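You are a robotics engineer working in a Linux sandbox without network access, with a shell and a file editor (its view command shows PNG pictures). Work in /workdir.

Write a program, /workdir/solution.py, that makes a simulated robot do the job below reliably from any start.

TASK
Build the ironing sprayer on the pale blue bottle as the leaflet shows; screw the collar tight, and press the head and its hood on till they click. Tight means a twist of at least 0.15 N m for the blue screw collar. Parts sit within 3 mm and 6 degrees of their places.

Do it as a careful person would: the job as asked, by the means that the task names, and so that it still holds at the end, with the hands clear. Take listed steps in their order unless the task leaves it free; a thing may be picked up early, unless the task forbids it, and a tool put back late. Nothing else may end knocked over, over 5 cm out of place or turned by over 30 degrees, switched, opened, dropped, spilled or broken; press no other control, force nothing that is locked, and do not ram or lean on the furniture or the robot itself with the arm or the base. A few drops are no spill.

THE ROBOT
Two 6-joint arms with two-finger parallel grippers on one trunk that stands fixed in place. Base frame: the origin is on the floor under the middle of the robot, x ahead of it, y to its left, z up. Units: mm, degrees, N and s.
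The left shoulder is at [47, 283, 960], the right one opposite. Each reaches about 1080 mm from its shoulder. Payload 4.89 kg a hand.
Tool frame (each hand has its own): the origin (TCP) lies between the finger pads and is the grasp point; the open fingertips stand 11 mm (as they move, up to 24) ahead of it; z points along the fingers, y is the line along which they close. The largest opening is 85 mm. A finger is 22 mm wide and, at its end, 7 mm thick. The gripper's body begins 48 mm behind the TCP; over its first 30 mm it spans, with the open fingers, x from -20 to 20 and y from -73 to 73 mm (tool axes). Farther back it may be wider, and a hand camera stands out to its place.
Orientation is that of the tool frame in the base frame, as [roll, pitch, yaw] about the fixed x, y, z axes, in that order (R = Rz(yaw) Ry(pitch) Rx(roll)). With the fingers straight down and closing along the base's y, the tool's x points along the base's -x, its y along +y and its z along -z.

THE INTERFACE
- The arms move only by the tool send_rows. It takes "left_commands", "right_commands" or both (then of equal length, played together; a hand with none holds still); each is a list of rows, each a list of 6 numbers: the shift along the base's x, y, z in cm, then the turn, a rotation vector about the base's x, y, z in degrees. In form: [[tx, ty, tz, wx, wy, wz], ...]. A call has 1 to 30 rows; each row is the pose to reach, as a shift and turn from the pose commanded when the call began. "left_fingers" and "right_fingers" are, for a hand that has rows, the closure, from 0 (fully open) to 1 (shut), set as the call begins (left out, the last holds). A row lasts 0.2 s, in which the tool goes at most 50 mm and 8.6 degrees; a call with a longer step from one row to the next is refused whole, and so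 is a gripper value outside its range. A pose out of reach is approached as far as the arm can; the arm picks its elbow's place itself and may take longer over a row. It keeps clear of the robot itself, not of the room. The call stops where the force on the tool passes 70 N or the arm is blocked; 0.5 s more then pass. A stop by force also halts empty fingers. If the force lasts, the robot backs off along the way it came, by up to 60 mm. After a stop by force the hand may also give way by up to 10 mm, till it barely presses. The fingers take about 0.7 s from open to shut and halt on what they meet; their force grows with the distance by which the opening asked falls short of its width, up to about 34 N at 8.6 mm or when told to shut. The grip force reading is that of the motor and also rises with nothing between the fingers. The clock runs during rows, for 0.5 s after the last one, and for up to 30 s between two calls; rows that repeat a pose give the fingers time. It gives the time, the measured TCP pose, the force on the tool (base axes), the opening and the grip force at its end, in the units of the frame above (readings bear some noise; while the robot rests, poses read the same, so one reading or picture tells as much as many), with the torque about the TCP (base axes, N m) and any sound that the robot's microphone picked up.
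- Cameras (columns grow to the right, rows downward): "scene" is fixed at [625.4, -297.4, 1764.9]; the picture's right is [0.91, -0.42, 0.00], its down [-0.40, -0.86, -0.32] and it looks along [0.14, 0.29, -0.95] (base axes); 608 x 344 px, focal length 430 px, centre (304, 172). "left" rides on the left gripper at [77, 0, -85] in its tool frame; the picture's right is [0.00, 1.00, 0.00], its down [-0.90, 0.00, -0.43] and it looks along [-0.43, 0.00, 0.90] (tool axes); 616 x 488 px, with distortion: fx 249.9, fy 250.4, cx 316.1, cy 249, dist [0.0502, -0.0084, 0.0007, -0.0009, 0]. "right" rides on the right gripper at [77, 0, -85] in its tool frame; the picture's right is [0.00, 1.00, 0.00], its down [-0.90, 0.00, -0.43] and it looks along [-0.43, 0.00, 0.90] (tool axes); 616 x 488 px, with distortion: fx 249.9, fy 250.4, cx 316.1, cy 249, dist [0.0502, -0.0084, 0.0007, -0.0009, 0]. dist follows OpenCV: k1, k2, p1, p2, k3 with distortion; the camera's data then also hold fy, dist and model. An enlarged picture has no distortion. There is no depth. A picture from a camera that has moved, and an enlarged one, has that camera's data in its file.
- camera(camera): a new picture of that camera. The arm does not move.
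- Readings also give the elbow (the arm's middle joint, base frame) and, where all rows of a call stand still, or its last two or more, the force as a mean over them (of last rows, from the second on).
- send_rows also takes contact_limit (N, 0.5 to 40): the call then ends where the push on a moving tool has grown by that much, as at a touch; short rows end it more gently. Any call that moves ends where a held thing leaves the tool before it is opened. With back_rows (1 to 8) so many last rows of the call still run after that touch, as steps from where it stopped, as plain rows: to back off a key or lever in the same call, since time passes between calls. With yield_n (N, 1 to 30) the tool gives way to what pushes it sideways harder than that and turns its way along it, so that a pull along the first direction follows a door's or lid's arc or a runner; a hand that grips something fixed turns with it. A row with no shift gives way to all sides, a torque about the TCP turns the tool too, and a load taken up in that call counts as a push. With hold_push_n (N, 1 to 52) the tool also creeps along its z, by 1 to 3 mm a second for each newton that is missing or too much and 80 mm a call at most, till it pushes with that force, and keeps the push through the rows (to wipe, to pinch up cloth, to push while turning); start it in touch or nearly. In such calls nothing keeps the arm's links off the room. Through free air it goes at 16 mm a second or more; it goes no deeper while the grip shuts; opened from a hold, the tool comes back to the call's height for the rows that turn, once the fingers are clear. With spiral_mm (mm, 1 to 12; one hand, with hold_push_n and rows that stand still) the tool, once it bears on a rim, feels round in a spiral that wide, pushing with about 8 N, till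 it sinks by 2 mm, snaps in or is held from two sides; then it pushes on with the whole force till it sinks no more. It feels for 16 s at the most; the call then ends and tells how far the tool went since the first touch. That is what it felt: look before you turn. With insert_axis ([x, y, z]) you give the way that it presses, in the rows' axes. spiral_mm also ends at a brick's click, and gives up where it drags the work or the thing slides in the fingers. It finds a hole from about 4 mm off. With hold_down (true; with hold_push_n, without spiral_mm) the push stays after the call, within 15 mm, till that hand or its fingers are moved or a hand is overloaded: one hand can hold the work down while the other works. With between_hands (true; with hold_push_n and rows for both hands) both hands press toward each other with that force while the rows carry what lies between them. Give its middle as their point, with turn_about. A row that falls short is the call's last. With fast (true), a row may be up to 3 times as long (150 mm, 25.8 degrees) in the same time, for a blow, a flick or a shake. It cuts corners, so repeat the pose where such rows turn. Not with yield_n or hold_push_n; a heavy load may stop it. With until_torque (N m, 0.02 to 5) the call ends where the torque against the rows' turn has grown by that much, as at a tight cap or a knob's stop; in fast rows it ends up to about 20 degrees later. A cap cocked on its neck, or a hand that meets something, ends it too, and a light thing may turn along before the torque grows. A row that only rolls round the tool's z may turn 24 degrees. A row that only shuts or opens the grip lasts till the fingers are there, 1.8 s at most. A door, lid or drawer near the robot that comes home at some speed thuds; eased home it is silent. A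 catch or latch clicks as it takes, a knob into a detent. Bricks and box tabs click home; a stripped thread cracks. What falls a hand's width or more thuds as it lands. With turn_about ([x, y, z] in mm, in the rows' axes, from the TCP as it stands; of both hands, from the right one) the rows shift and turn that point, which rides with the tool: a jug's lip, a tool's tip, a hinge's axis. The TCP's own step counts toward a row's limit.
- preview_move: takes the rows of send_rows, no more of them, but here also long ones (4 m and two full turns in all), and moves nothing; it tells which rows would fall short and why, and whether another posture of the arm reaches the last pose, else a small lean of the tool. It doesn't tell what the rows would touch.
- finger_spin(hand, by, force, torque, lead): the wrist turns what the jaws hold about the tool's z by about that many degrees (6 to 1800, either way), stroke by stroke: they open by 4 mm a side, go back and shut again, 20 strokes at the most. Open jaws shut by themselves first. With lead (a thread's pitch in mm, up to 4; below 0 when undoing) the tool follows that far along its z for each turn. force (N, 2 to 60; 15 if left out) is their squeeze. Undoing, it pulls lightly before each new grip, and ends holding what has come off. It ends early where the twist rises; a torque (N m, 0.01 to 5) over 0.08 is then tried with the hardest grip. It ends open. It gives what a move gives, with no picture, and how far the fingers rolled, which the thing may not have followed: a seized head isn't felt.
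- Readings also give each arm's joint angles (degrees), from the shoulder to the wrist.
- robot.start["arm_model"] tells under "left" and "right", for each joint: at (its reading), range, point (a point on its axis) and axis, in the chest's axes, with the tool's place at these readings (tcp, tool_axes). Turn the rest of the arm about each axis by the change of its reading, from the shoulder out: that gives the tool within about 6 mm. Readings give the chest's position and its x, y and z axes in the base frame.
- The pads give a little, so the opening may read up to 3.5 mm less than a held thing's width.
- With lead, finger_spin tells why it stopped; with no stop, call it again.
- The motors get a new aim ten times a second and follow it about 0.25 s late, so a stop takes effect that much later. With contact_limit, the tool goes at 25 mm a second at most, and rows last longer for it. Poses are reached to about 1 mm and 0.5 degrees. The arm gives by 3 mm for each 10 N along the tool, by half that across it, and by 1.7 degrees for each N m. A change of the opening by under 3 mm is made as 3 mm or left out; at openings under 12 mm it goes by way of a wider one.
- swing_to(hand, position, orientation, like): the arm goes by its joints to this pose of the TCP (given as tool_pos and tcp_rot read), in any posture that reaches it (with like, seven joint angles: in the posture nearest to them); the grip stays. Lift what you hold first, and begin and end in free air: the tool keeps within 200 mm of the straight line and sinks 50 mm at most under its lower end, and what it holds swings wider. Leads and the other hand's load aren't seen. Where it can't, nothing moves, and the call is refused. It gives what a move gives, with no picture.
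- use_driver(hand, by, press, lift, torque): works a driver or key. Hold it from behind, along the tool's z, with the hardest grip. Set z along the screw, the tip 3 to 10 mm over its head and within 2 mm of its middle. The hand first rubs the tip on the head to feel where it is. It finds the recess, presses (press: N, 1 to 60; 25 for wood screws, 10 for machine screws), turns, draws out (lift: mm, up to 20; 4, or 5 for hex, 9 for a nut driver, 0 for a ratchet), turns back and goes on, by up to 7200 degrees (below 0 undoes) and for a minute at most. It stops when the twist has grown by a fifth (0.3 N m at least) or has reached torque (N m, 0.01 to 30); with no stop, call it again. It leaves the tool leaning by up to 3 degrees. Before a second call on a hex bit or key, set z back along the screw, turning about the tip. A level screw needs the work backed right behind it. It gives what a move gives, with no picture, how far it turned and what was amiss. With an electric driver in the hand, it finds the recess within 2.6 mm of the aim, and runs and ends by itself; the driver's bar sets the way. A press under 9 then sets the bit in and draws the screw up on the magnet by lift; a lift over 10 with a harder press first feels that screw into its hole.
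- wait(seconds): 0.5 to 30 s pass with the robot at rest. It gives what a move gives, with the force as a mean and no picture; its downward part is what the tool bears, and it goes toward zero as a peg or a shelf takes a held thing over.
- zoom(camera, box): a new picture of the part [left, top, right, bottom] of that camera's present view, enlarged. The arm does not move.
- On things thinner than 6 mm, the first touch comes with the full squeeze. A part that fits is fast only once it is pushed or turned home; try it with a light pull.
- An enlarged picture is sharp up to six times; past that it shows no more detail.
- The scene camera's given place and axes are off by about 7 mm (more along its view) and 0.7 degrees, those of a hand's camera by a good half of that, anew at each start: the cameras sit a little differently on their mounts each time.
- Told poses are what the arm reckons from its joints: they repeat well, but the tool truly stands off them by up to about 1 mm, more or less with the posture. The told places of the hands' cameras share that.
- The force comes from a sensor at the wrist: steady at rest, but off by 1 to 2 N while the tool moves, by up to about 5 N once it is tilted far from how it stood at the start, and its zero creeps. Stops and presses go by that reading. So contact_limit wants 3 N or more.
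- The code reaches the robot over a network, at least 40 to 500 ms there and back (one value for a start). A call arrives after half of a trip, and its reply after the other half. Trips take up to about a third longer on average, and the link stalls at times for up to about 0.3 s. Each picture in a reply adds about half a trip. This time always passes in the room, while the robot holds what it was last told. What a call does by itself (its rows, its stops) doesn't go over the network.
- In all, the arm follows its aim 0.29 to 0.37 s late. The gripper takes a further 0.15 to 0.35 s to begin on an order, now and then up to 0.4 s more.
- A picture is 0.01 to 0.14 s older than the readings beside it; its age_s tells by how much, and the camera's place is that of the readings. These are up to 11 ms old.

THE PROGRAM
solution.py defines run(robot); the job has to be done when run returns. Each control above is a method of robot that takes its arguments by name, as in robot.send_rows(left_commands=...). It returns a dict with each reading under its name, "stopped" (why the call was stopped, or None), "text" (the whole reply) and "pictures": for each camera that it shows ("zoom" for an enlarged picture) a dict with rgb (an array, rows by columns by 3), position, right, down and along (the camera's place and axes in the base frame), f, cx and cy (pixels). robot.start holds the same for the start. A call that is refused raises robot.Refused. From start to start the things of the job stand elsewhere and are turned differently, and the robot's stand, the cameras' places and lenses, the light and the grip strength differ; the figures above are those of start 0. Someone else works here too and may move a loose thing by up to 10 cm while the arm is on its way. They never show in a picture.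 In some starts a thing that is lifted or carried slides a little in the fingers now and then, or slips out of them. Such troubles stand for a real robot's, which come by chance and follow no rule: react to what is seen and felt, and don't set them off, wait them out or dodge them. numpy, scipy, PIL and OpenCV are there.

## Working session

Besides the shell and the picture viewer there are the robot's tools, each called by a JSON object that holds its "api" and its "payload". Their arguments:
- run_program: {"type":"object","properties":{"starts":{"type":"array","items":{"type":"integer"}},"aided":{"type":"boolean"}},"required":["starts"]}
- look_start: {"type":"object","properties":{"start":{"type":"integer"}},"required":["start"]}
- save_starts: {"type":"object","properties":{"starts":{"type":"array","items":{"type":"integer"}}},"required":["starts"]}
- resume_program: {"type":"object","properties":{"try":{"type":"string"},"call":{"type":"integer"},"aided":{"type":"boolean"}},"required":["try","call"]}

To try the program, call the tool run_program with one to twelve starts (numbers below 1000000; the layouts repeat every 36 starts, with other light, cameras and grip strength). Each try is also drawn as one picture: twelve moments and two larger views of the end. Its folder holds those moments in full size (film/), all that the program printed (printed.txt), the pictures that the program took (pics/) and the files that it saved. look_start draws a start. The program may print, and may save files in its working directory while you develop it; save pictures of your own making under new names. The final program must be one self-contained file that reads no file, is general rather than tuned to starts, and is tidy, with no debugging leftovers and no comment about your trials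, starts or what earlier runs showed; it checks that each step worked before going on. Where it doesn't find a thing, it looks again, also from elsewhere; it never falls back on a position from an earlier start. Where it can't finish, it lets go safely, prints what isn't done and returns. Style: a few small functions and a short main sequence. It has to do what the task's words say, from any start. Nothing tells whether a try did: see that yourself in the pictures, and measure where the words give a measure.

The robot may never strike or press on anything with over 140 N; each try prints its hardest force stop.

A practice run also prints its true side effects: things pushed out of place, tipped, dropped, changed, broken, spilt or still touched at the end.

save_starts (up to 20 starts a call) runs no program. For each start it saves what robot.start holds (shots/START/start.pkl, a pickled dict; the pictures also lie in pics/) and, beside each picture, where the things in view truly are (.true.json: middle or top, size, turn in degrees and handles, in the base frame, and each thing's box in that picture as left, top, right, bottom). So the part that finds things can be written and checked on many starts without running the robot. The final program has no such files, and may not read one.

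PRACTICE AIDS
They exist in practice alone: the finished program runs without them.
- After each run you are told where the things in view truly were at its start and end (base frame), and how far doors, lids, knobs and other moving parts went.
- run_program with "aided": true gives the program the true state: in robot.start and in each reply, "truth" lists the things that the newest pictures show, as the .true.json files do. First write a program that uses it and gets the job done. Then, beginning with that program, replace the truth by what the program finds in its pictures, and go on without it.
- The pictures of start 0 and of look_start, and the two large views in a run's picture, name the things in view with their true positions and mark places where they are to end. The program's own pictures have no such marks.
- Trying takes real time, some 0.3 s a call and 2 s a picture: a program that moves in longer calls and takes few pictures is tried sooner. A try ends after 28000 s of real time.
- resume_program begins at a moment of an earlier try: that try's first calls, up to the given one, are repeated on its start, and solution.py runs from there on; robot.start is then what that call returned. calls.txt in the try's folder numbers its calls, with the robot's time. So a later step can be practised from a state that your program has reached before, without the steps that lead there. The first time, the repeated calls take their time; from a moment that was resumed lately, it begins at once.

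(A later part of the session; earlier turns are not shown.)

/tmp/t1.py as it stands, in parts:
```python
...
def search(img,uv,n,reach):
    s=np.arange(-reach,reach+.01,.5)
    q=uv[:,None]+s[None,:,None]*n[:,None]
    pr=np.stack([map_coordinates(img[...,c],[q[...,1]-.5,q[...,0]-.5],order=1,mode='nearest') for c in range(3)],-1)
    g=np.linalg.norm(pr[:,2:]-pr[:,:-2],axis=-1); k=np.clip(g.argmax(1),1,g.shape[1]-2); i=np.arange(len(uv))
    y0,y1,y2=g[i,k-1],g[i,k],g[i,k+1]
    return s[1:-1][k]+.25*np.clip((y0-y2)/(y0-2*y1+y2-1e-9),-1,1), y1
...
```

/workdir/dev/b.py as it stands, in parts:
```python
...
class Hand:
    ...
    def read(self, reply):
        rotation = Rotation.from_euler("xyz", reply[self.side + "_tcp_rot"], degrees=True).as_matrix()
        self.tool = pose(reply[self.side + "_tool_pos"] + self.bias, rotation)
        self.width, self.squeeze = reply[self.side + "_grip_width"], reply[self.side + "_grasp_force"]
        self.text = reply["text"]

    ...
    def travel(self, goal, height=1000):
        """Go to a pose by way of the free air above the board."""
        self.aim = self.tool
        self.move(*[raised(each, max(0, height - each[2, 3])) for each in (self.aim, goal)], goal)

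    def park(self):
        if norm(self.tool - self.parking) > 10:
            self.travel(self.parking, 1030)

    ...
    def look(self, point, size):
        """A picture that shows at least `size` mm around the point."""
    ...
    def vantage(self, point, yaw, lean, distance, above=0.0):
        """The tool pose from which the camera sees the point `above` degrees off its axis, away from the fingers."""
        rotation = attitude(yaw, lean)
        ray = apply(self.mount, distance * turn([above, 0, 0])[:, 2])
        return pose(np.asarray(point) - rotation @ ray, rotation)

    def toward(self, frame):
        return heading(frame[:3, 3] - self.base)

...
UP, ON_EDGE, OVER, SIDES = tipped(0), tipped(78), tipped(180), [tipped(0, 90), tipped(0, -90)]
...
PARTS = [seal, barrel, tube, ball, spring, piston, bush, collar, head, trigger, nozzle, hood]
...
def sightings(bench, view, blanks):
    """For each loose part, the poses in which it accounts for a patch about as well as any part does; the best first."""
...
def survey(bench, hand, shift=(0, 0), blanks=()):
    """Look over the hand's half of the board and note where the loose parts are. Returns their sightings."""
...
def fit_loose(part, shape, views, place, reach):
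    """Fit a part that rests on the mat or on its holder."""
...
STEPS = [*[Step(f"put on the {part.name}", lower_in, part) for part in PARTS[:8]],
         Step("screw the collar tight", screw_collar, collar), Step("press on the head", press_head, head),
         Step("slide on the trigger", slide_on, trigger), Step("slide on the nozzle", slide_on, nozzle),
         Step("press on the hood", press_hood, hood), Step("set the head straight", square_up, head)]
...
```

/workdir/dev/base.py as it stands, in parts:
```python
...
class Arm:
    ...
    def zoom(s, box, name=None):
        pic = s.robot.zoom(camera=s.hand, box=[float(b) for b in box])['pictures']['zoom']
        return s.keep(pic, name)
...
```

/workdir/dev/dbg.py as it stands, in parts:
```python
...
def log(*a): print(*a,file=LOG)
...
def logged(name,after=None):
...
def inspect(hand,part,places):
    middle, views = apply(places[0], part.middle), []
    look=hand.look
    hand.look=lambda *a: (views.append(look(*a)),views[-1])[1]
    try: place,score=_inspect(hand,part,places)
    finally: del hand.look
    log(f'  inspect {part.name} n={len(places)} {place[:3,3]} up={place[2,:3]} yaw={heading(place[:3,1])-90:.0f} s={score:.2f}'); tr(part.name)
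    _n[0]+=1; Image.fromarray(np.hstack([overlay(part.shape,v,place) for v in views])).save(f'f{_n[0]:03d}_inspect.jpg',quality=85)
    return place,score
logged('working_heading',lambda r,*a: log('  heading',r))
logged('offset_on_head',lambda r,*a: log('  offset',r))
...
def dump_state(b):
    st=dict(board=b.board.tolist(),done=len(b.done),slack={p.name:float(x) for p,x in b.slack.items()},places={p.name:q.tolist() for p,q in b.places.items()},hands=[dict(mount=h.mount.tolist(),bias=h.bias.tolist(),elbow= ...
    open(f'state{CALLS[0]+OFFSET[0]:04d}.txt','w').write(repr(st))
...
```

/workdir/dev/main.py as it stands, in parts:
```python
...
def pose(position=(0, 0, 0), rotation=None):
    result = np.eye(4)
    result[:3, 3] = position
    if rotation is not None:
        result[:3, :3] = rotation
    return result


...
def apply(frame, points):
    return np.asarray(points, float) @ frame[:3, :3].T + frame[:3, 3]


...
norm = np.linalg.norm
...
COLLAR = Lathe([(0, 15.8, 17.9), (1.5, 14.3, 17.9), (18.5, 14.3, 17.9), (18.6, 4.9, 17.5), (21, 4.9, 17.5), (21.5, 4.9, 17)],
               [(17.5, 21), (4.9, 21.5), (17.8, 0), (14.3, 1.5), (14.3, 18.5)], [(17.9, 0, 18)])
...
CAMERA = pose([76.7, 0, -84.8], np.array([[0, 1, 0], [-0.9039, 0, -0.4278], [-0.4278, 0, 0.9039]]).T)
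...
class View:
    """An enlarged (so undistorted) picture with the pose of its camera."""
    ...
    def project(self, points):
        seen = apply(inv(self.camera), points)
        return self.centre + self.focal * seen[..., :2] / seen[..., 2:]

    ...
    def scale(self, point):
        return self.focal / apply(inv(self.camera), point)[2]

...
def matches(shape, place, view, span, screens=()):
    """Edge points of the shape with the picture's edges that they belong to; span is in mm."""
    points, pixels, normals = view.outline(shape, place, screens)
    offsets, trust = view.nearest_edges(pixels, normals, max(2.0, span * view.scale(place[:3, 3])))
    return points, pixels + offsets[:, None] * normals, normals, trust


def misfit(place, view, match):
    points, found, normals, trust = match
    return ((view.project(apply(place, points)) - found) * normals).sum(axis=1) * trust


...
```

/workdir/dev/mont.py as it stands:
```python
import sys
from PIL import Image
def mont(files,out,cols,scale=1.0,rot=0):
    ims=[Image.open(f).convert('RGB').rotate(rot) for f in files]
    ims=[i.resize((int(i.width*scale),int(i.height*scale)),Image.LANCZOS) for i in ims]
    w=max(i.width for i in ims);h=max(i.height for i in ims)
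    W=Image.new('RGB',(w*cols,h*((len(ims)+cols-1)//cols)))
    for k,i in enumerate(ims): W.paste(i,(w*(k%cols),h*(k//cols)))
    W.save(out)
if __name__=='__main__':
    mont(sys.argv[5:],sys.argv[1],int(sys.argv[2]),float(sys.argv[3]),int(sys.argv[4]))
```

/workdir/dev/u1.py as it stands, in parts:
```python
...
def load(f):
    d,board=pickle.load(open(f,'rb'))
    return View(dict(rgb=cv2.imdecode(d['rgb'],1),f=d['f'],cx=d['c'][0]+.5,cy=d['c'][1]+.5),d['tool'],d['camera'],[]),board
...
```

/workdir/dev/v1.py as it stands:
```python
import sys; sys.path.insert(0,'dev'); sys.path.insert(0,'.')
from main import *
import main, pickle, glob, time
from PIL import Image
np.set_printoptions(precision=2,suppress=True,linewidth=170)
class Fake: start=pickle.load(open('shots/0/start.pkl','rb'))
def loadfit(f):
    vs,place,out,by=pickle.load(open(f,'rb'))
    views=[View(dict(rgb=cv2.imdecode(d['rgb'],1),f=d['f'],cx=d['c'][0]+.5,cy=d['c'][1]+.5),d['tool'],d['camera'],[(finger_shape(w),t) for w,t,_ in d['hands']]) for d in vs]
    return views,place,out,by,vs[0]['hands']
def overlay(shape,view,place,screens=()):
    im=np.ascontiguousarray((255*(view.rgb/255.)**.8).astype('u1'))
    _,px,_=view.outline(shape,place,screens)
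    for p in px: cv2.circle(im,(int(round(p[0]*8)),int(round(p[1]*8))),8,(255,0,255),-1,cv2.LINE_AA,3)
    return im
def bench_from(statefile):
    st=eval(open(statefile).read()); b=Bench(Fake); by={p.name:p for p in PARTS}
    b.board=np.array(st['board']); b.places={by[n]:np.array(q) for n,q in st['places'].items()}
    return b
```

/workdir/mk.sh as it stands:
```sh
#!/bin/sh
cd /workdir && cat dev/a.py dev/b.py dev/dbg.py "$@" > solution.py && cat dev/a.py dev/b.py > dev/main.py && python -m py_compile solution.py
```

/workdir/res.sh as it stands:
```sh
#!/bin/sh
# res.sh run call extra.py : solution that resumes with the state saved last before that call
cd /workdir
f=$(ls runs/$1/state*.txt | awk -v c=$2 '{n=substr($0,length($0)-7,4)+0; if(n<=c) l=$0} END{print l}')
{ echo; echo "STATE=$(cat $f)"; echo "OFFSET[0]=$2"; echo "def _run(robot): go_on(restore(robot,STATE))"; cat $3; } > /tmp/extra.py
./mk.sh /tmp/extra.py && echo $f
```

```bash
cd /workdir && cat > lg.sh <<'E'
#!/bin/sh
# compact log: keeps only the best of consecutive fits by the same caller
python - "$@" <<'P'
import sys,re
lines=open(f'/workdir/runs/{sys.argv[1]}/log.txt').read().split('\n'); out=[]
a=sys.argv[2] if len(sys.argv)>2 else None; z=sys.argv[3] if len(sys.argv)>3 else None; on=a is None; last=None
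for l in lines:
    if not on and re.search(a,l): on=True
    elif on and z and re.search(z,l): out.append(l); break
    if not on: continue
    m=re.match(r'  f\d+_\w+ (\w+ c\d+):.* s=([\d.]+)',l)
    if m and last and last[0]==m[1]:
        if float(m[2])>last[1]: out[-1]=l+' +'; last=(m[1],float(m[2]))
        continue
    last=(m[1],float(m[2])) if m else None
    if l.startswith('  survey'):
        p=l.split(); l=' '.join(['  sv']+p[1:3]+[x for x in re.findall(r'[\w]+:[\d.]+x\d+(?:\[[^]]*\])?',l) if cur[-4:] in x.split(':')[0] or x.split(':')[0] in cur])
    if l.startswith('== '): cur=re.sub(r' c\d+.*','',l)
    out.append(re.sub(r' +',' ',l).replace('[ ','[')[:170])
print('\n'.join(out))
P
E
chmod +x lg.sh; sed -i 's/^lines=open/cur=""; lines=open/' lg.sh; ./lg.sh 042_start27 'reposition dip' | head -120
```

```text
== reposition dip tube c96 187s
 take dip tube left [] w=7.0 yaw=-47 lean=35 room=5
 f011_TUBE take c99: [733.07 61.34 764.87] d=[-0.04 0.19 0.11] up=[41.44 39.41] yaw=43.6 s=0.84
 [110 send_rows t=919.0] stopped in row 7 (left hand): contact
 set down [-125.16 300. 2.88] up=[-1. 0. 0.05]
 sv 14 left tube:0.66x2[-126, 295]
 inspect dip tube n=2 [660.11 299. 765.11] up=[-1. 0. 0.05] yaw=-181 s=0.74
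 T long dip tube [620.0, 300.0, 767.0] 88.0 87 [756.0, 777.0]
 take dip tube left [4] w=13.1 yaw=-1 lean=42 room=8
 f017_TUBE take c121: [659.93 299.18 765.22] d=[-0.18 0.18 0.11] up=[-57.23 0.69] yaw=179.4 s=0.83
 f022_grp find_axis c134: [784.32 0.3 887.6 ] d=[-0.54 0.51 0. ] up=[0. 0.] yaw=-0.0 s=0.80
 f023_grp measure_held c136: d=[-0.77 0.11 -0.64] r=[0.09 0.3 0.19] s=0.77
 BORE dip tube [31.26 27.92 21.54] [35.4 32.42 26.21] g-r=-0.01 g=-0.09
 f038_BARREL seen_in_barrel c147: [784.43 -0.26 841.6 ] d=[-0.43 -0.05 0. ] up=[0. 0.] yaw=-0.0 s=0.93
== lower_in spring c147 309s
 sv 15 left spring:0.95x1[-59, 62]
 take spring left [0] w=12.6 yaw=144 lean=35 room=8
 f039_SPRING take c154: [725.38 63.13 762.6 ] d=[-0.36 1.24 0. ] up=[0. 0.] yaw=-36.0 s=0.90
 f040_grp find_axis c168: [784.42 -0.09 887.6 ] d=[-0.44 0.12 0. ] up=[0. 0.] yaw=-0.0 s=0.94
 f041_grp measure_held c170: d=[0.66 0.24 -0.33] r=[0. -0.08 0.01] s=0.82
 BORE spring [24.85 21.56 16.62] [111.4 106.85 91.82] g-r=-0.04 g=-1.12
 f042_BARREL seen_in_barrel c181: [784.28 -0.19 841.6 ] d=[-0.58 0.02 0. ] up=[0. 0.] yaw=-0.0 s=0.92
== lower_in piston c181 356s
 sv 16 left
 sv 17 right
 sv 18 left
 sv 19 right piston:0.89x1[-147, -70]
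== reposition piston c193 381s
 take piston left [] w=46.0 yaw=-34 lean=0 room=8
 f043_PISTON take c197: [639.17 -69.68 769.69] d=[1.28 0.75 -0.19] up=[31.56 47.41] yaw=-123.7 s=0.84
 [210 send_rows t=1121.2] stopped in row 7 (left hand): contact
 set down [-144.24 309.24 7.28] up=[-1. 0. -0.09]
 sv 20 left piston:0.82x1[-144, 307]
 take piston left [6] w=7.2 yaw=20 lean=42 room=8
  f049_PISTON take c218: [640.01 309.14 770.  ] d=[-0.12  1.03  0.11] up=[-52.33 -22.72] yaw=23.5 s=0.87 +
 f050_grp find_axis c233: [784.22 -0.02 887.6 ] d=[-0.64 0.19 0. ] up=[0. 0.] yaw=-0.0 s=0.81
 f051_grp measure_held c235: d=[-0.54 0.2 0.47] r=[0.09 0.53 0.38] s=0.59
 f060_PISTON seen_on_neck c244: [784.24 -0.47 877.08] d=[-0.62 -0.26 -1.02] up=[0.36 -0.12] yaw=-0.0 s=0.67
== lower_in bush c244 508s
 sv 21 right bush:1.31x1
 take bush right [0] w=27.8 yaw=-144 lean=35 room=8
 f061_BUSH take c252: [664.64 -110.65 770.6 ] d=[-0.2 -0.46 0. ] up=[0. 0.] yaw=36.0 s=0.84
 f062_grp find_axis c266: [784.59 -0.39 887.6 ] d=[-0.27 -0.18 0. ] up=[0. 0.] yaw=-0.0 s=0.84
 f063_grp measure_held c268: d=[0.33 -0.04 0.77] r=[0.07 0.85 0.07] s=0.92
 f064_BUSH seen_on_neck c277: [784.67 -0.27 888.1 ] d=[-0.18 -0.06 -0.51] up=[1.06 -0.64] yaw=-0.0 s=0.85
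== lower_in collar c277 591s
 sv 22 right collar:0.82x1[-95, -58]
== reposition collar c281 600s
 take collar right [] w=36.0 yaw=-108 lean=8 room=2
 f065_COLLAR take c284: [689.7 -59.25 762.6 ] d=[-0.51 -0.77 0. ] up=[0. 0.] yaw=72.0 s=0.77
 [297 send_rows t=1288.6] stopped in row 7 (right hand): contact
 set down [-164.84 -179.88 0. ] up=[0. 0. 1.]
 sv 23 right collar:0.84x2[-164, -181]
 inspect collar n=2 [620.27 -180.07 762.95] up=[0. 0. 1.] yaw=-0 s=0.75
 T blue screw collar [620.0, -180.0, 773.0] 146.0 180 [762.0, 783.0]
 take collar right [0] w=35.8 yaw=-144 lean=35 room=8
 f067_COLLAR take c309: [620.22 -180.16 762.95] d=[-0.06 -0.1 0. ] up=[0. 0.] yaw=36.0 s=0.68
 f068_grp find_axis c323: [784.98 -0.03 887.6 ] d=[0.13 0.18 0. ] up=[0. 0.] yaw=-0.0 s=0.72
  f070_grp measure_held c325: d=[-0.45 -0.18  0.75] r=[-0.16  3.   -0.21] s=0.76 +
 [330 send_rows t=1353.1] stopped in row 14 (right hand): contact
!! lower_in c330: the collar does not go in
== stand_back c330 708s
== lower_in collar c335 750s
 f080_grp find_axis c340: [785.01 -0.18 887.6 ] d=[0.15 0.03 0. ] up=[0. 0.] yaw=-0.0 s=0.69
 f081_grp measure_held c342: d=[0.64 -0.17 -0.07] r=[-0.07 -0.69 -0.13] s=0.76
 [347 send_rows t=1392.2] stopped in row 14 (right hand): contact
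!! lower_in c347: the collar does not go in
== stand_back c347 783s
== lower_in collar c352 819s
 f092_grp find_axis c357: [784.97 -0.08 887.6 ] d=[0.12 0.13 0. ] up=[0. 0.] yaw=-0.0 s=0.74
 f093_grp measure_held c359: d=[-0.17 0.08 0.11] r=[-0.09 -0.09 -0.1 ] s=0.72
 [364 send_rows t=1431.9] stopped in row 14 (right hand): contact
!! lower_in c364: the collar does not go in
== stand_back c364 853s
 set down [-165. -180. -0.26] up=[0. -0. 1.]
== lower_in collar c373 884s
 sv 24 right collar:0.84x2[-165, -181]
 inspect collar n=2 [619.67 -180.47 763.06] up=[0. 0. 1.] yaw=-0 s=0.75
 T blue screw collar [620.0, -180.0, 773.0] 142.0 180 [762.0, 783.0]
 take collar right [0] w=35.8 yaw=-144 lean=35 room=8
 f105_COLLAR take c383: [619.84 -180.31 763.06] d=[0.18 0.16 0. ] up=[0. 0.] yaw=36.0 s=0.68
 f106_grp find_axis c395: [785.31 -0.07 887.6 ] d=[0.45 0.14 0. ] up=[0. 0.] yaw=-0.0 s=0.77
  f108_grp measure_held c397: d=[ 0.41 -0.02  0.34] r=[-0.12  2.94 -0.08] s=0.72 +
 [402 send_rows t=1513.4] stopped in row 14 (right hand): contact
!! lower_in c402: the collar does not go in
== stand_back c402 941s
== lower_in collar c407 984s
 f118_grp find_axis c412: [785.18 -0.21 887.6 ] d=[0.33 -0. 0. ] up=[0. 0.] yaw=-0.0 s=0.76
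  f120_grp measure_held c414: d=[-0.14 -0.05  0.02] r=[-0.14  2.96 -0.09] s=0.73 +
 [419 send_rows t=1552.3] stopped in row 14 (right hand): contact
!! lower_in c419: the collar does not go in
== stand_back c419 1019s
== lower_in collar c424 1054s
 f130_grp find_axis c429: [785.36 -0.14 887.6 ] d=[0.5 0.07 0. ] up=[0. 0.] yaw=-0.0 s=0.73
  f132_grp measure_held c431: d=[-0.   -0.03 -0.09] r=[-0.13  3.12 -0.09] s=0.74 +
 [436 send_rows t=1593.4] stopped in row 14 (right hand): contact
!! lower_in c436: the collar does not go in
== stand_back c436 1092s
 [440 send_rows t=1602.4] stopped in row 7 (right hand): contact
 set down [-165. -180. -0.26] up=[0. 0. 1.]
== lower_in collar c445 1130s
 sv 25 right collar:0.83x2[-167, -183]
 inspect collar n=2 [617.73 -181.95 762.97] up=[0. 0. 1.] yaw=-0 s=0.76
 T blue screw collar [618.0, -182.0, 773.0] 140.0 180 [762.0, 783.0]
 take collar right [0] w=35.8 yaw=-144 lean=35 room=8
 f143_COLLAR take c455: [617.95 -181.5 762.97] d=[0.22 0.45 0. ] up=[0. 0.] yaw=36.0 s=0.70
 f144_grp find_axis c467: [785.28 -0.18 887.6 ] d=[0.42 0.03 0. ] up=[0. 0.] yaw=-0.0 s=0.74
  f146_grp measure_held c469: d=[-0.09 -0.14  0.82] r=[-0.2   2.61 -0.08] s=0.73 +
 [474 send_rows t=1679.9] stopped in row 14 (right hand): contact
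!! lower_in c474: the collar does not go in
== stand_back c474 1200s
== lower_in collar c479 1241s
 f156_grp find_axis c484: [785.74 -0.09 887.6 ] d=[0.89 0.12 0. ] up=[0. 0.] yaw=-0.0 s=0.73
 f157_grp measure_held c486: d=[-0.95 -0. -1.05] r=[-0.21 2.24 -0.15] s=0.72
 [491 send_rows t=1722.1] stopped in row 14 (right hand): contact
!! lower_in c491: the collar does not go in
== stand_back c491 1283s
== lower_in collar c496 1324s
 f168_grp find_axis c501: [785.79 -0.16 887.6 ] d=[0.94 0.05 0. ] up=[0. 0.] yaw=-0.0 s=0.71
 f169_grp measure_held c503: d=[-1.31 0.03 -0.46] r=[-0.18 2.04 -0.13] s=0.72
```

```bash
cd /workdir && ls runs/042_start27/*inspect*; python dev/mont.py /tmp/m.jpg 2 1 0 runs/042_start27/f066_inspect.jpg >/dev/null 2>&1; python - <<'E'
from PIL import Image
import numpy as np, glob
a=Image.open('/workdir/runs/042_start27/f066_inspect.jpg'); b=Image.open('/workdir/runs/042_start27/f067_COLLAR.jpg'); c=Image.open('/workdir/runs/039_start8/f031_COLLAR.jpg')
im=Image.new('RGB',(1232,976)); im.paste(a,(0,0)); im.paste(b,(0,488)); im.paste(c,(616,488)); im.save('/tmp/m.jpg',quality=90)
E
```

```text
runs/042_start27/f005_inspect.jpg
runs/042_start27/f010_inspect.jpg
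runs/042_start27/f016_inspect.jpg
runs/042_start27/f066_inspect.jpg
runs/042_start27/f104_inspect.jpg
runs/042_start27/f142_inspect.jpg
```

View /tmp/m.jpg

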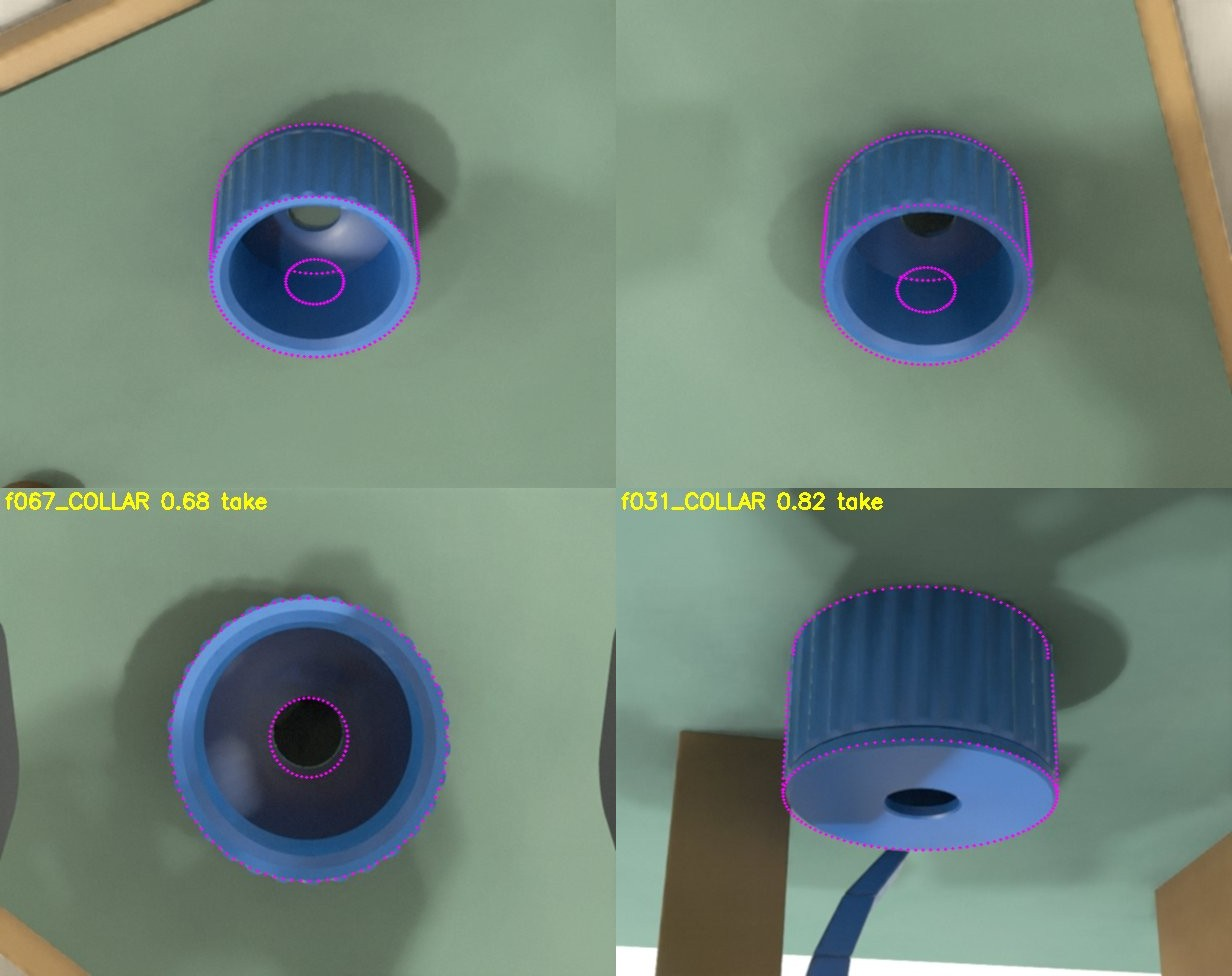

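```bash
cd /workdir && python - <<'E'
d=open('dev/dbg.py').read()
d=d.replace("""    return place,score
logged('working_heading'""","""    pickle.dump(([dict(rgb=cv2.imencode('.jpg',v.rgb,[1,96])[1],f=v.focal,c=v.centre,camera=v.camera,tool=v.tool,hands=v.hands) for v in views],places,place,part.name),open(f'f{_n[0]:03d}_inspect.pkl','wb'))
    return place,score
logged('working_heading'""")
open('dev/dbg.py','w').write(d)
E
ls runs/042_start27/pics | grep zoom.png | awk '$1+0>=620 && $1+0<=640' | tr '\n' ' '; sed -n '620,640p' runs/042_start27/calls.txt | tr '\n' ';'; cat runs/042_start27/pics/$(ls runs/042_start27/pics | grep zoom.json | head -1); ls runs/042_start27/state*
```

```text
627_zoom.png 628_zoom.png 632_zoom.png 636_zoom.png 620 1286.3 s send_rows;621 1288.6 s send_rows;622 1290.1 s send_rows;623 1292.1 s send_rows;624 1295.3 s send_rows;625 1295.3 s zoom;626 1299.0 s send_rows;627 1299.1 s zoom;628 1304.2 s send_rows;629 1304.3 s zoom;630 1306.6 s send_rows;631 1311.8 s send_rows;632 1316.0 s send_rows;633 1316.0 s zoom;634 1317.9 s send_rows;635 1319.0 s send_rows;636 1320.2 s send_rows;637 1321.3 s send_rows;638 1324.3 s send_rows;639 1325.5 s send_rows;640 1326.6 s send_rows;{"position": [576.9, 186.6, 1137.5], "right": [0.002, 1.0, -0.0035], "down": [0.8158, 0.0004, 0.5783], "along": [0.5783, -0.004, -0.8158], "f": 448.4, "cx": 306.7, "cy": 357.5, "age_s": 0.035}runs/042_start27/state0324.txt
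runs/042_start27/state0350.txt
runs/042_start27/state0388.txt
runs/042_start27/state0471.txt
runs/042_start27/state0505.txt
runs/042_start27/state0568.txt
runs/042_start27/state0601.txt
runs/042_start27/state0659.txt
runs/042_start27/state0676.txt
runs/042_start27/state0697.txt
runs/042_start27/state0731.txt
runs/042_start27/state0748.txt
runs/042_start27/state0769.txt
runs/042_start27/state0803.txt
runs/042_start27/state0820.txt
```

```bash
cd /workdir && cat >> dev/v1.py <<'E'
import json
def loadpic(f,statefile,side):
    st=eval(open(statefile).read())['hands'][side=='right']; j=json.load(open(f.replace('.png','.json')))
    j['rgb']=np.array(Image.open(f).convert('RGB')); axes=np.array([j['right'],j['down'],j['along']]).T
    R=Rotation.from_matrix(axes@CAMERA[:3,:3].T).as_matrix(); tool=pose(np.array(j['position'])-R@CAMERA[:3,3]+st['bias'],R)
    return View(j,tool,tool@np.array(st['mount']),[])
E
ls runs/042_start27/pics | grep zoom.png | tr '\n' ' '; cat > /tmp/t.py <<'E'
import sys; sys.path.insert(0,'dev')
from v1 import *
import u1
b=bench_from('runs/042_start27/state0601.txt'); b.upset={collar}; b.done=STEPS[:7]
v,board=u1.load('runs/042_start27/survey23.pkl')
for m,q in sightings(b,v,[])[collar]: print(m,q[:3,3],q[2,:3])
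for f in sorted(glob.glob('runs/042_start27/pics/*zoom.png')):
    j=json.load(open(f.replace('.png','.json'))); 
    if norm(np.array(j['position'])-[620,-180,900])<260: print(f,j['position'],j['f'])
E
python /tmp/t.py
```

```text
376_zoom.png 380_zoom.png 392_zoom.png 393_zoom.png 394_zoom.png 400_zoom.png 401_zoom.png 405_zoom.png 408_zoom.png 411_zoom.png 413_zoom.png 416_zoom.png 419_zoom.png 430_zoom.png 431_zoom.png 432_zoom.png 440_zoom.png 441_zoom.png 445_zoom.png 448_zoom.png 451_zoom.png 454_zoom.png 458_zoom.png 461_zoom.png 464_zoom.png 467_zoom.png 470_zoom.png 472_zoom.png 474_zoom.png 478_zoom.png 493_zoom.png 495_zoom.png 497_zoom.png 501_zoom.png 514_zoom.png 515_zoom.png 516_zoom.png 528_zoom.png 531_zoom.png 535_zoom.png 549_zoom.png 550_zoom.png 551_zoom.png 563_zoom.png 566_zoom.png 569_zoom.png 572_zoom.png 575_zoom.png 579_zoom.png 598_zoom.png 601_zoom.png 617_zoom.png 618_zoom.png 619_zoom.png 627_zoom.png 628_zoom.png 632_zoom.png 636_zoom.png 650_zoom.png 651_zoom.png 652_zoom.png 661_zoom.png 662_zoom.png 666_zoom.png 669_zoom.png 687_zoom.png 689_zoom.png 691_zoom.png 695_zoom.png 709_zoom.png 710_zoom.png 711_zoom.png 727_zoom.png 728_zoom.png 729_zoom.png 744_zoom.png 745_zoom.png 746_zoom.png 763_zoom.png 765_zoom.png 767_zoom.png 771_zoom.png 783_zoom.png 784_zoom.png 785_zoom.png 801_zoom.png 802_zoom.png 803_zoom.png 818_zoom.png 819_zoom.png 820_zoom.png 837_zoom.png 839_zoom.png 841_zoom.png 845_zoom.png 857_zoom.png 858_zoom.png 859_zoom.png 875_zoom.png 876_zoom.png 877_zoom.png 892_zoom.png 893_zoom.png 894_zoom.png 0.8435164835164836 [ 620.5 -181.2  783.9] [-0.  0. -1.]
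0.7932232841007819 [ 621.  -181.1  762.6] [0. 0. 1.]
runs/042_start27/pics/380_zoom.png [698.9, 19.2, 945.4] 1499.4
runs/042_start27/pics/394_zoom.png [655.2, -223.5, 1018.7] 1492.7
runs/042_start27/pics/401_zoom.png [655.0, -223.6, 1018.7] 1483.5
runs/042_start27/pics/405_zoom.png [575.9, -184.8, 1132.3] 448.7
runs/042_start27/pics/411_zoom.png [576.2, -184.9, 1132.2] 448.7
runs/042_start27/pics/413_zoom.png [472.6, -44.4, 976.2] 1483.5
runs/042_start27/pics/416_zoom.png [587.1, -254.2, 975.1] 1491.2
runs/042_start27/pics/419_zoom.png [475.3, -131.4, 849.5] 1152.8
runs/042_start27/pics/430_zoom.png [739.4, -32.8, 1076.1] 1483.5
runs/042_start27/pics/431_zoom.png [739.4, -32.6, 1076.1] 937.8
runs/042_start27/pics/448_zoom.png [576.4, -184.8, 1132.4] 449.2
runs/042_start27/pics/454_zoom.png [576.5, -184.2, 1132.0] 448.0
runs/042_start27/pics/467_zoom.png [536.1, -255.4, 1131.5] 472.1
runs/042_start27/pics/474_zoom.png [615.7, 31.9, 973.6] 1248.3
runs/042_start27/pics/516_zoom.png [654.4, -223.5, 1018.3] 1393.6
runs/042_start27/pics/551_zoom.png [654.4, -224.1, 1018.7] 1486.9
runs/042_start27/pics/569_zoom.png [576.7, -184.6, 1132.4] 447.0
runs/042_start27/pics/575_zoom.png [576.5, -185.0, 1131.9] 448.7
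runs/042_start27/pics/579_zoom.png [580.0, -3.2, 912.4] 1347.2
runs/042_start27/pics/619_zoom.png [654.1, -223.9, 1017.9] 1486.9
runs/042_start27/pics/628_zoom.png [653.9, -223.9, 1018.1] 1491.2
runs/042_start27/pics/632_zoom.png [576.5, -184.1, 1132.4] 448.7
runs/042_start27/pics/636_zoom.png [672.3, -104.9, 950.9] 1483.5
runs/042_start27/pics/666_zoom.png [577.2, -183.1, 1133.2] 450.1
runs/042_start27/pics/669_zoom.png [715.1, 17.0, 905.4] 1177.1
runs/042_start27/pics/687_zoom.png [577.2, -184.0, 1133.1] 448.7
runs/042_start27/pics/689_zoom.png [481.4, -109.6, 974.6] 1482.4
runs/042_start27/pics/691_zoom.png [573.6, -331.1, 973.4] 1491.2
runs/042_start27/pics/695_zoom.png [626.7, -174.6, 949.3] 1319.3
runs/042_start27/pics/763_zoom.png [576.6, -185.1, 1132.8] 449.2
runs/042_start27/pics/765_zoom.png [480.9, -109.8, 974.2] 1483.5
runs/042_start27/pics/767_zoom.png [573.4, -329.9, 974.8] 1483.5
runs/042_start27/pics/771_zoom.png [627.4, -175.2, 948.2] 1308.8
runs/042_start27/pics/837_zoom.png [577.1, -184.2, 1131.7] 447.1
runs/042_start27/pics/839_zoom.png [479.0, -111.4, 974.8] 1491.2
runs/042_start27/pics/841_zoom.png [572.1, -331.0, 974.7] 1483.5
runs/042_start27/pics/845_zoom.png [625.7, -176.6, 948.4] 1319.3
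```

```bash
cd /workdir && cat > /tmp/t.py <<'E'
import sys; sys.path.insert(0,'dev')
from v1 import *
views=[loadpic(f'runs/042_start27/pics/{k}_zoom.png','runs/042_start27/state0601.txt','right') for k in (689,691)]
ims=[]
for start in (pose([620.5,-181.2,783.9])@OVER,pose([621,-181.1,762.6])):
    q,s=fit_loose(collar,COLLAR,views,start,5); print(q[:3,3],s); row=[]
    for v in views:
        m=matches(COLLAR,q,v,.2); good=m[3]*(abs(misfit(q,v,m))<max(1.2,.25*v.scale(q[:3,3])))
        im=np.ascontiguousarray((255*(v.rgb/255.)**.8).astype('u1'))
        for p,g in zip(v.project(apply(q,m[0])),good): cv2.circle(im,(int(p[0]*8),int(p[1]*8)),9,(int(255*(1-g)),int(255*g),0),-1,cv2.LINE_AA,3)
        row.append(cv2.resize(im[90:400,150:470],None,fx=1.8,fy=1.8)); print(len(good),good.sum())
    ims.append(np.hstack(row))
Image.fromarray(np.vstack(ims)).save('/tmp/m.jpg',quality=90)
E
python /tmp/t.py
```

```text
[ 620.35 -180.21  783.69] 0.7201210260391235
330 234.0
331 172.222
[ 620.48 -179.97  762.88] 0.755079984664917
250 198.9091
250 87.429985
```

View /tmp/m.jpg

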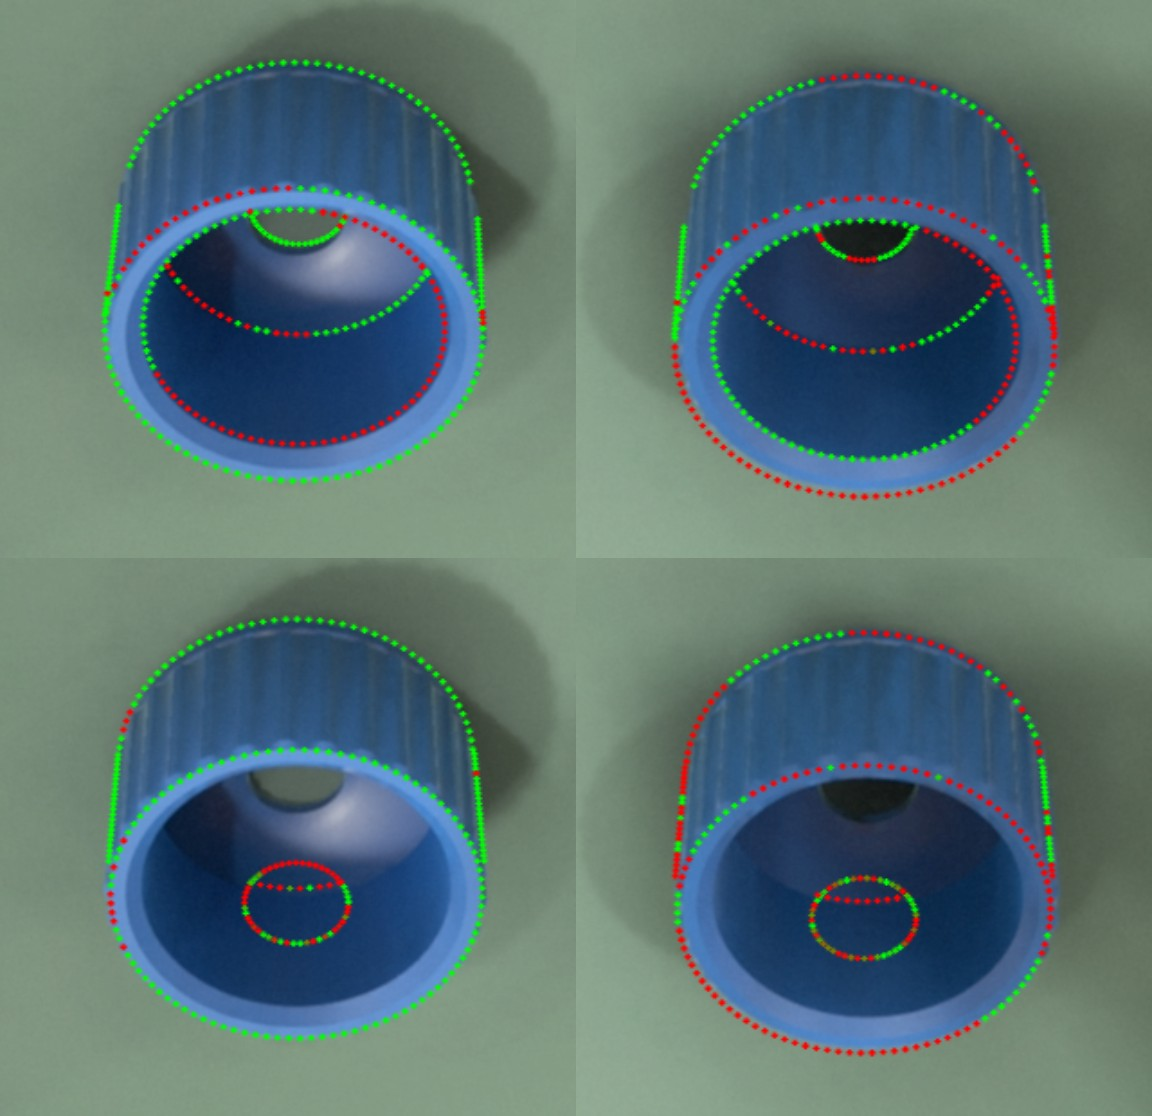

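```bash
cd /workdir && cat > dev/x4.py <<'E'
NAMES={'seal':'black neck seal','barrel':'white pump barrel','dip tube':'long dip tube','ball':'steel valve ball','spring':'steel return spring','piston':'green pump piston','bush':'yellow guide bush','collar':'blue screw collar','head':'white spray head','trigger':'blue trigger','nozzle':'red spray nozzle','hood':'blue head hood'}
def go_on(b):
    b.upset=set(PARTS); dump_state(b)
    for shift in ((0,0),(110,-120),(-40,70)):
        for h in b.hands: survey(b,h,shift)
    for p in PARTS:
        if NAMES[p.name] not in TRUTH: continue
        t=TRUTH[NAMES[p.name]][1]; c=np.array(t['centre']); place=pose(c)
        h=b.left if c[1]-b.board[1,3]>-20 else b.right; h.other.park(); views=[]
        for swing in (-50,50):
            h.travel(h.vantage(c,h.toward(place)+swing,-12,260)); views.append(h.look(c,p.size+10))
        pickle.dump(([dict(rgb=cv2.imencode('.jpg',v.rgb,[1,96])[1],f=v.focal,c=v.centre,camera=v.camera,tool=v.tool,hands=v.hands) for v in views],t,None,p.name),open(f'i_{p.name}.pkl','wb'))
        log(p.name,t)
E
grep LAND runs/038_start21/log.txt; ./res.sh 038_start27 324 dev/x4.py
```

```text
LAND seal [-71.89  48.32   3.26] 0
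LAND barrel [-136.89   56.32   10.26] 84
LAND dip tube [-105.89  100.32    4.26] 87
LAND ball [-23.89  60.32   3.26] 9
LAND spring [ 34.11 114.32   5.26] 90
LAND piston [-11.89  67.32  22.26] 0
LAND bush [-74.89 -11.68   3.26] 180
LAND collar [ -39.89 -170.68   10.26] 180
LAND head [ -75.89 -118.68    8.26] 90
LAND trigger [ -2.89 -76.68   7.26] 82
LAND nozzle [  -4.89 -107.68   19.26] 8
LAND hood [-898.89  297.32 -750.74] 90
runs/038_start27/state0038.txt
```

{"api": "resume_program", "payload": {"try": "038_start27", "call": 324, "aided": true}}

```text
start 27: the program ran to its end; ended at 864 s after 69 calls; force stops 0; side effects: none; picture: runs/043_start27/film.png
truly, at the start (base frame, mm): black neck seal middle [665.0, 110.0, 774.0], turned -90.0 degrees; white pump barrel middle [612.0, -86.0, 788.0], turned -168.0 degrees; long dip tube middle [665.0, 240.0, 802.0], turned -90.0 degrees; steel return spring middle [726.0, 63.0, 774.0], turned -43.0 degrees; green pump piston middle [713.0, 152.0, 785.0], turned -81.0 degrees; yellow guide bush middle [665.0, -110.0, 774.0], turned -90.0 degrees; blue trigger middle [775.0, -119.0, 806.0], turned -90.0 degrees; red spray nozzle middle [775.0, -205.0, 784.0], turned -90.0 degrees; blue screw collar middle [711.0, -262.0, 773.0], turned 1.0 degrees; white spray head middle [665.0, -259.0, 789.0], turned -90.0 degrees; blue head hood middle [732.0, -380.0, 773.0], turned 119.0 degrees
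truly, at the end (base frame, mm): black neck seal middle [711.0, 27.0, 766.0], turned 73.0 degrees; white pump barrel middle [618.0, -100.0, 773.0], turned 112.0 degrees; long dip tube middle [762.0, 89.0, 767.0], turned -49.0 degrees; steel valve ball middle [753.0, 22.0, 794.0], turned -92.0 degrees; steel return spring middle [726.0, 64.0, 774.0], turned -42.0 degrees; green pump piston middle [652.0, -50.0, 767.0], turned -26.0 degrees; yellow guide bush middle [665.0, -111.0, 774.0], turned -88.0 degrees; blue trigger middle [785.0, -90.0, 767.0], turned 121.0 degrees; red spray nozzle middle [719.0, -54.0, 770.0], turned -166.0 degrees; blue screw collar middle [690.0, -59.0, 773.0], turned 3.0 degrees; white spray head middle [729.0, -125.0, 771.0], turned 55.0 degrees; blue head hood middle [767.0, -56.0, 781.0], turned 170.0 degrees; pale blue sprayer bottle middle [785.0, 0.0, 824.0], turned -90.0 degrees; sprayer work board middle [740.0, 0.0, 794.0], turned -90.0 degrees; sprayer leaflet middle [1110.0, 0.0, 883.0], turned -90.0 degrees
truly, parts that move: top left built-in cupboard drawer slides from 0 (shut) to 353 (open) mm: 0 at the start, 0 to 0 on the way, 0 at the end
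```

```bash
cd /workdir && ./res.sh 038_start21 290 dev/x4.py
```

```text
runs/038_start21/state0038.txt
```

{"api": "resume_program", "payload": {"try": "038_start21", "call": 290, "aided": true}}

```text
start 21: the program ran to its end; ended at 755 s after 66 calls; force stops 0; side effects: sp hood on the floor; picture: runs/044_start21/film.png
truly, at the start (base frame, mm): black neck seal middle [715.0, 110.0, 774.0], turned -90.0 degrees; white pump barrel middle [658.0, 96.0, 788.0], turned 104.0 degrees; long dip tube middle [715.0, 240.0, 802.0], turned -90.0 degrees; steel return spring middle [855.0, 57.0, 774.0], turned 19.0 degrees; green pump piston middle [855.0, 133.0, 785.0], turned 167.0 degrees; yellow guide bush middle [715.0, -110.0, 774.0], turned -90.0 degrees; blue trigger middle [825.0, -119.0, 806.0], turned -90.0 degrees; red spray nozzle middle [825.0, -205.0, 784.0], turned -90.0 degrees; blue screw collar middle [817.0, -335.0, 773.0], turned 1.0 degrees; white spray head middle [715.0, -259.0, 789.0], turned -90.0 degrees; blue head hood middle [797.0, -281.0, 773.0], turned -113.0 degrees
truly, at the end (base frame, mm): black neck seal middle [763.0, 48.0, 766.0], turned -25.0 degrees; white pump barrel middle [698.0, 56.0, 773.0], turned 83.0 degrees; long dip tube middle [729.0, 100.0, 767.0], turned 111.0 degrees; steel return spring middle [869.0, 114.0, 768.0], turned -39.0 degrees; green pump piston middle [823.0, 67.0, 785.0], turned 164.0 degrees; yellow guide bush middle [760.0, -12.0, 766.0], turned 120.0 degrees; blue trigger middle [831.0, -83.0, 770.0], turned -86.0 degrees; red spray nozzle middle [830.0, -108.0, 782.0], turned -89.0 degrees; blue screw collar middle [799.0, -172.0, 773.0], turned -32.0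 degrees; white spray head middle [759.0, -119.0, 771.0], turned -72.0 degrees; blue head hood middle [-64.0, 297.0, 12.0], turned 175.0 degrees
truly, parts that move: top left built-in cupboard drawer slides from 0 (shut) to 353 (open) mm: 0 at the start, 0 to 0 on the way, 0 at the end; left built-in cupboard door turns from 0 (shut) to 108 (open) degrees: 0 at the start, 0 to 0 on the way, 0 at the end
ve
    return self.play(poses[1:] + poses[-1:], **options)
           ~~~~~~~~~^^^^^^^^^^^^^^^^^^^^^^^^^^^^^^^^^^^
  File "solution.py", line 435, in play
    reply = self.robot.send_rows(**{self.side + "_commands": np.round(rows, 4).tolist()}, **options)
  File "solution.py", line 1480, in g
    CALLS[0]+=1; r=f(**kw)
                   ~^^^^^^
           ~~~~~~~~~~~~^^
Refused: row 1 steps farther than a row can; nothing moved
```

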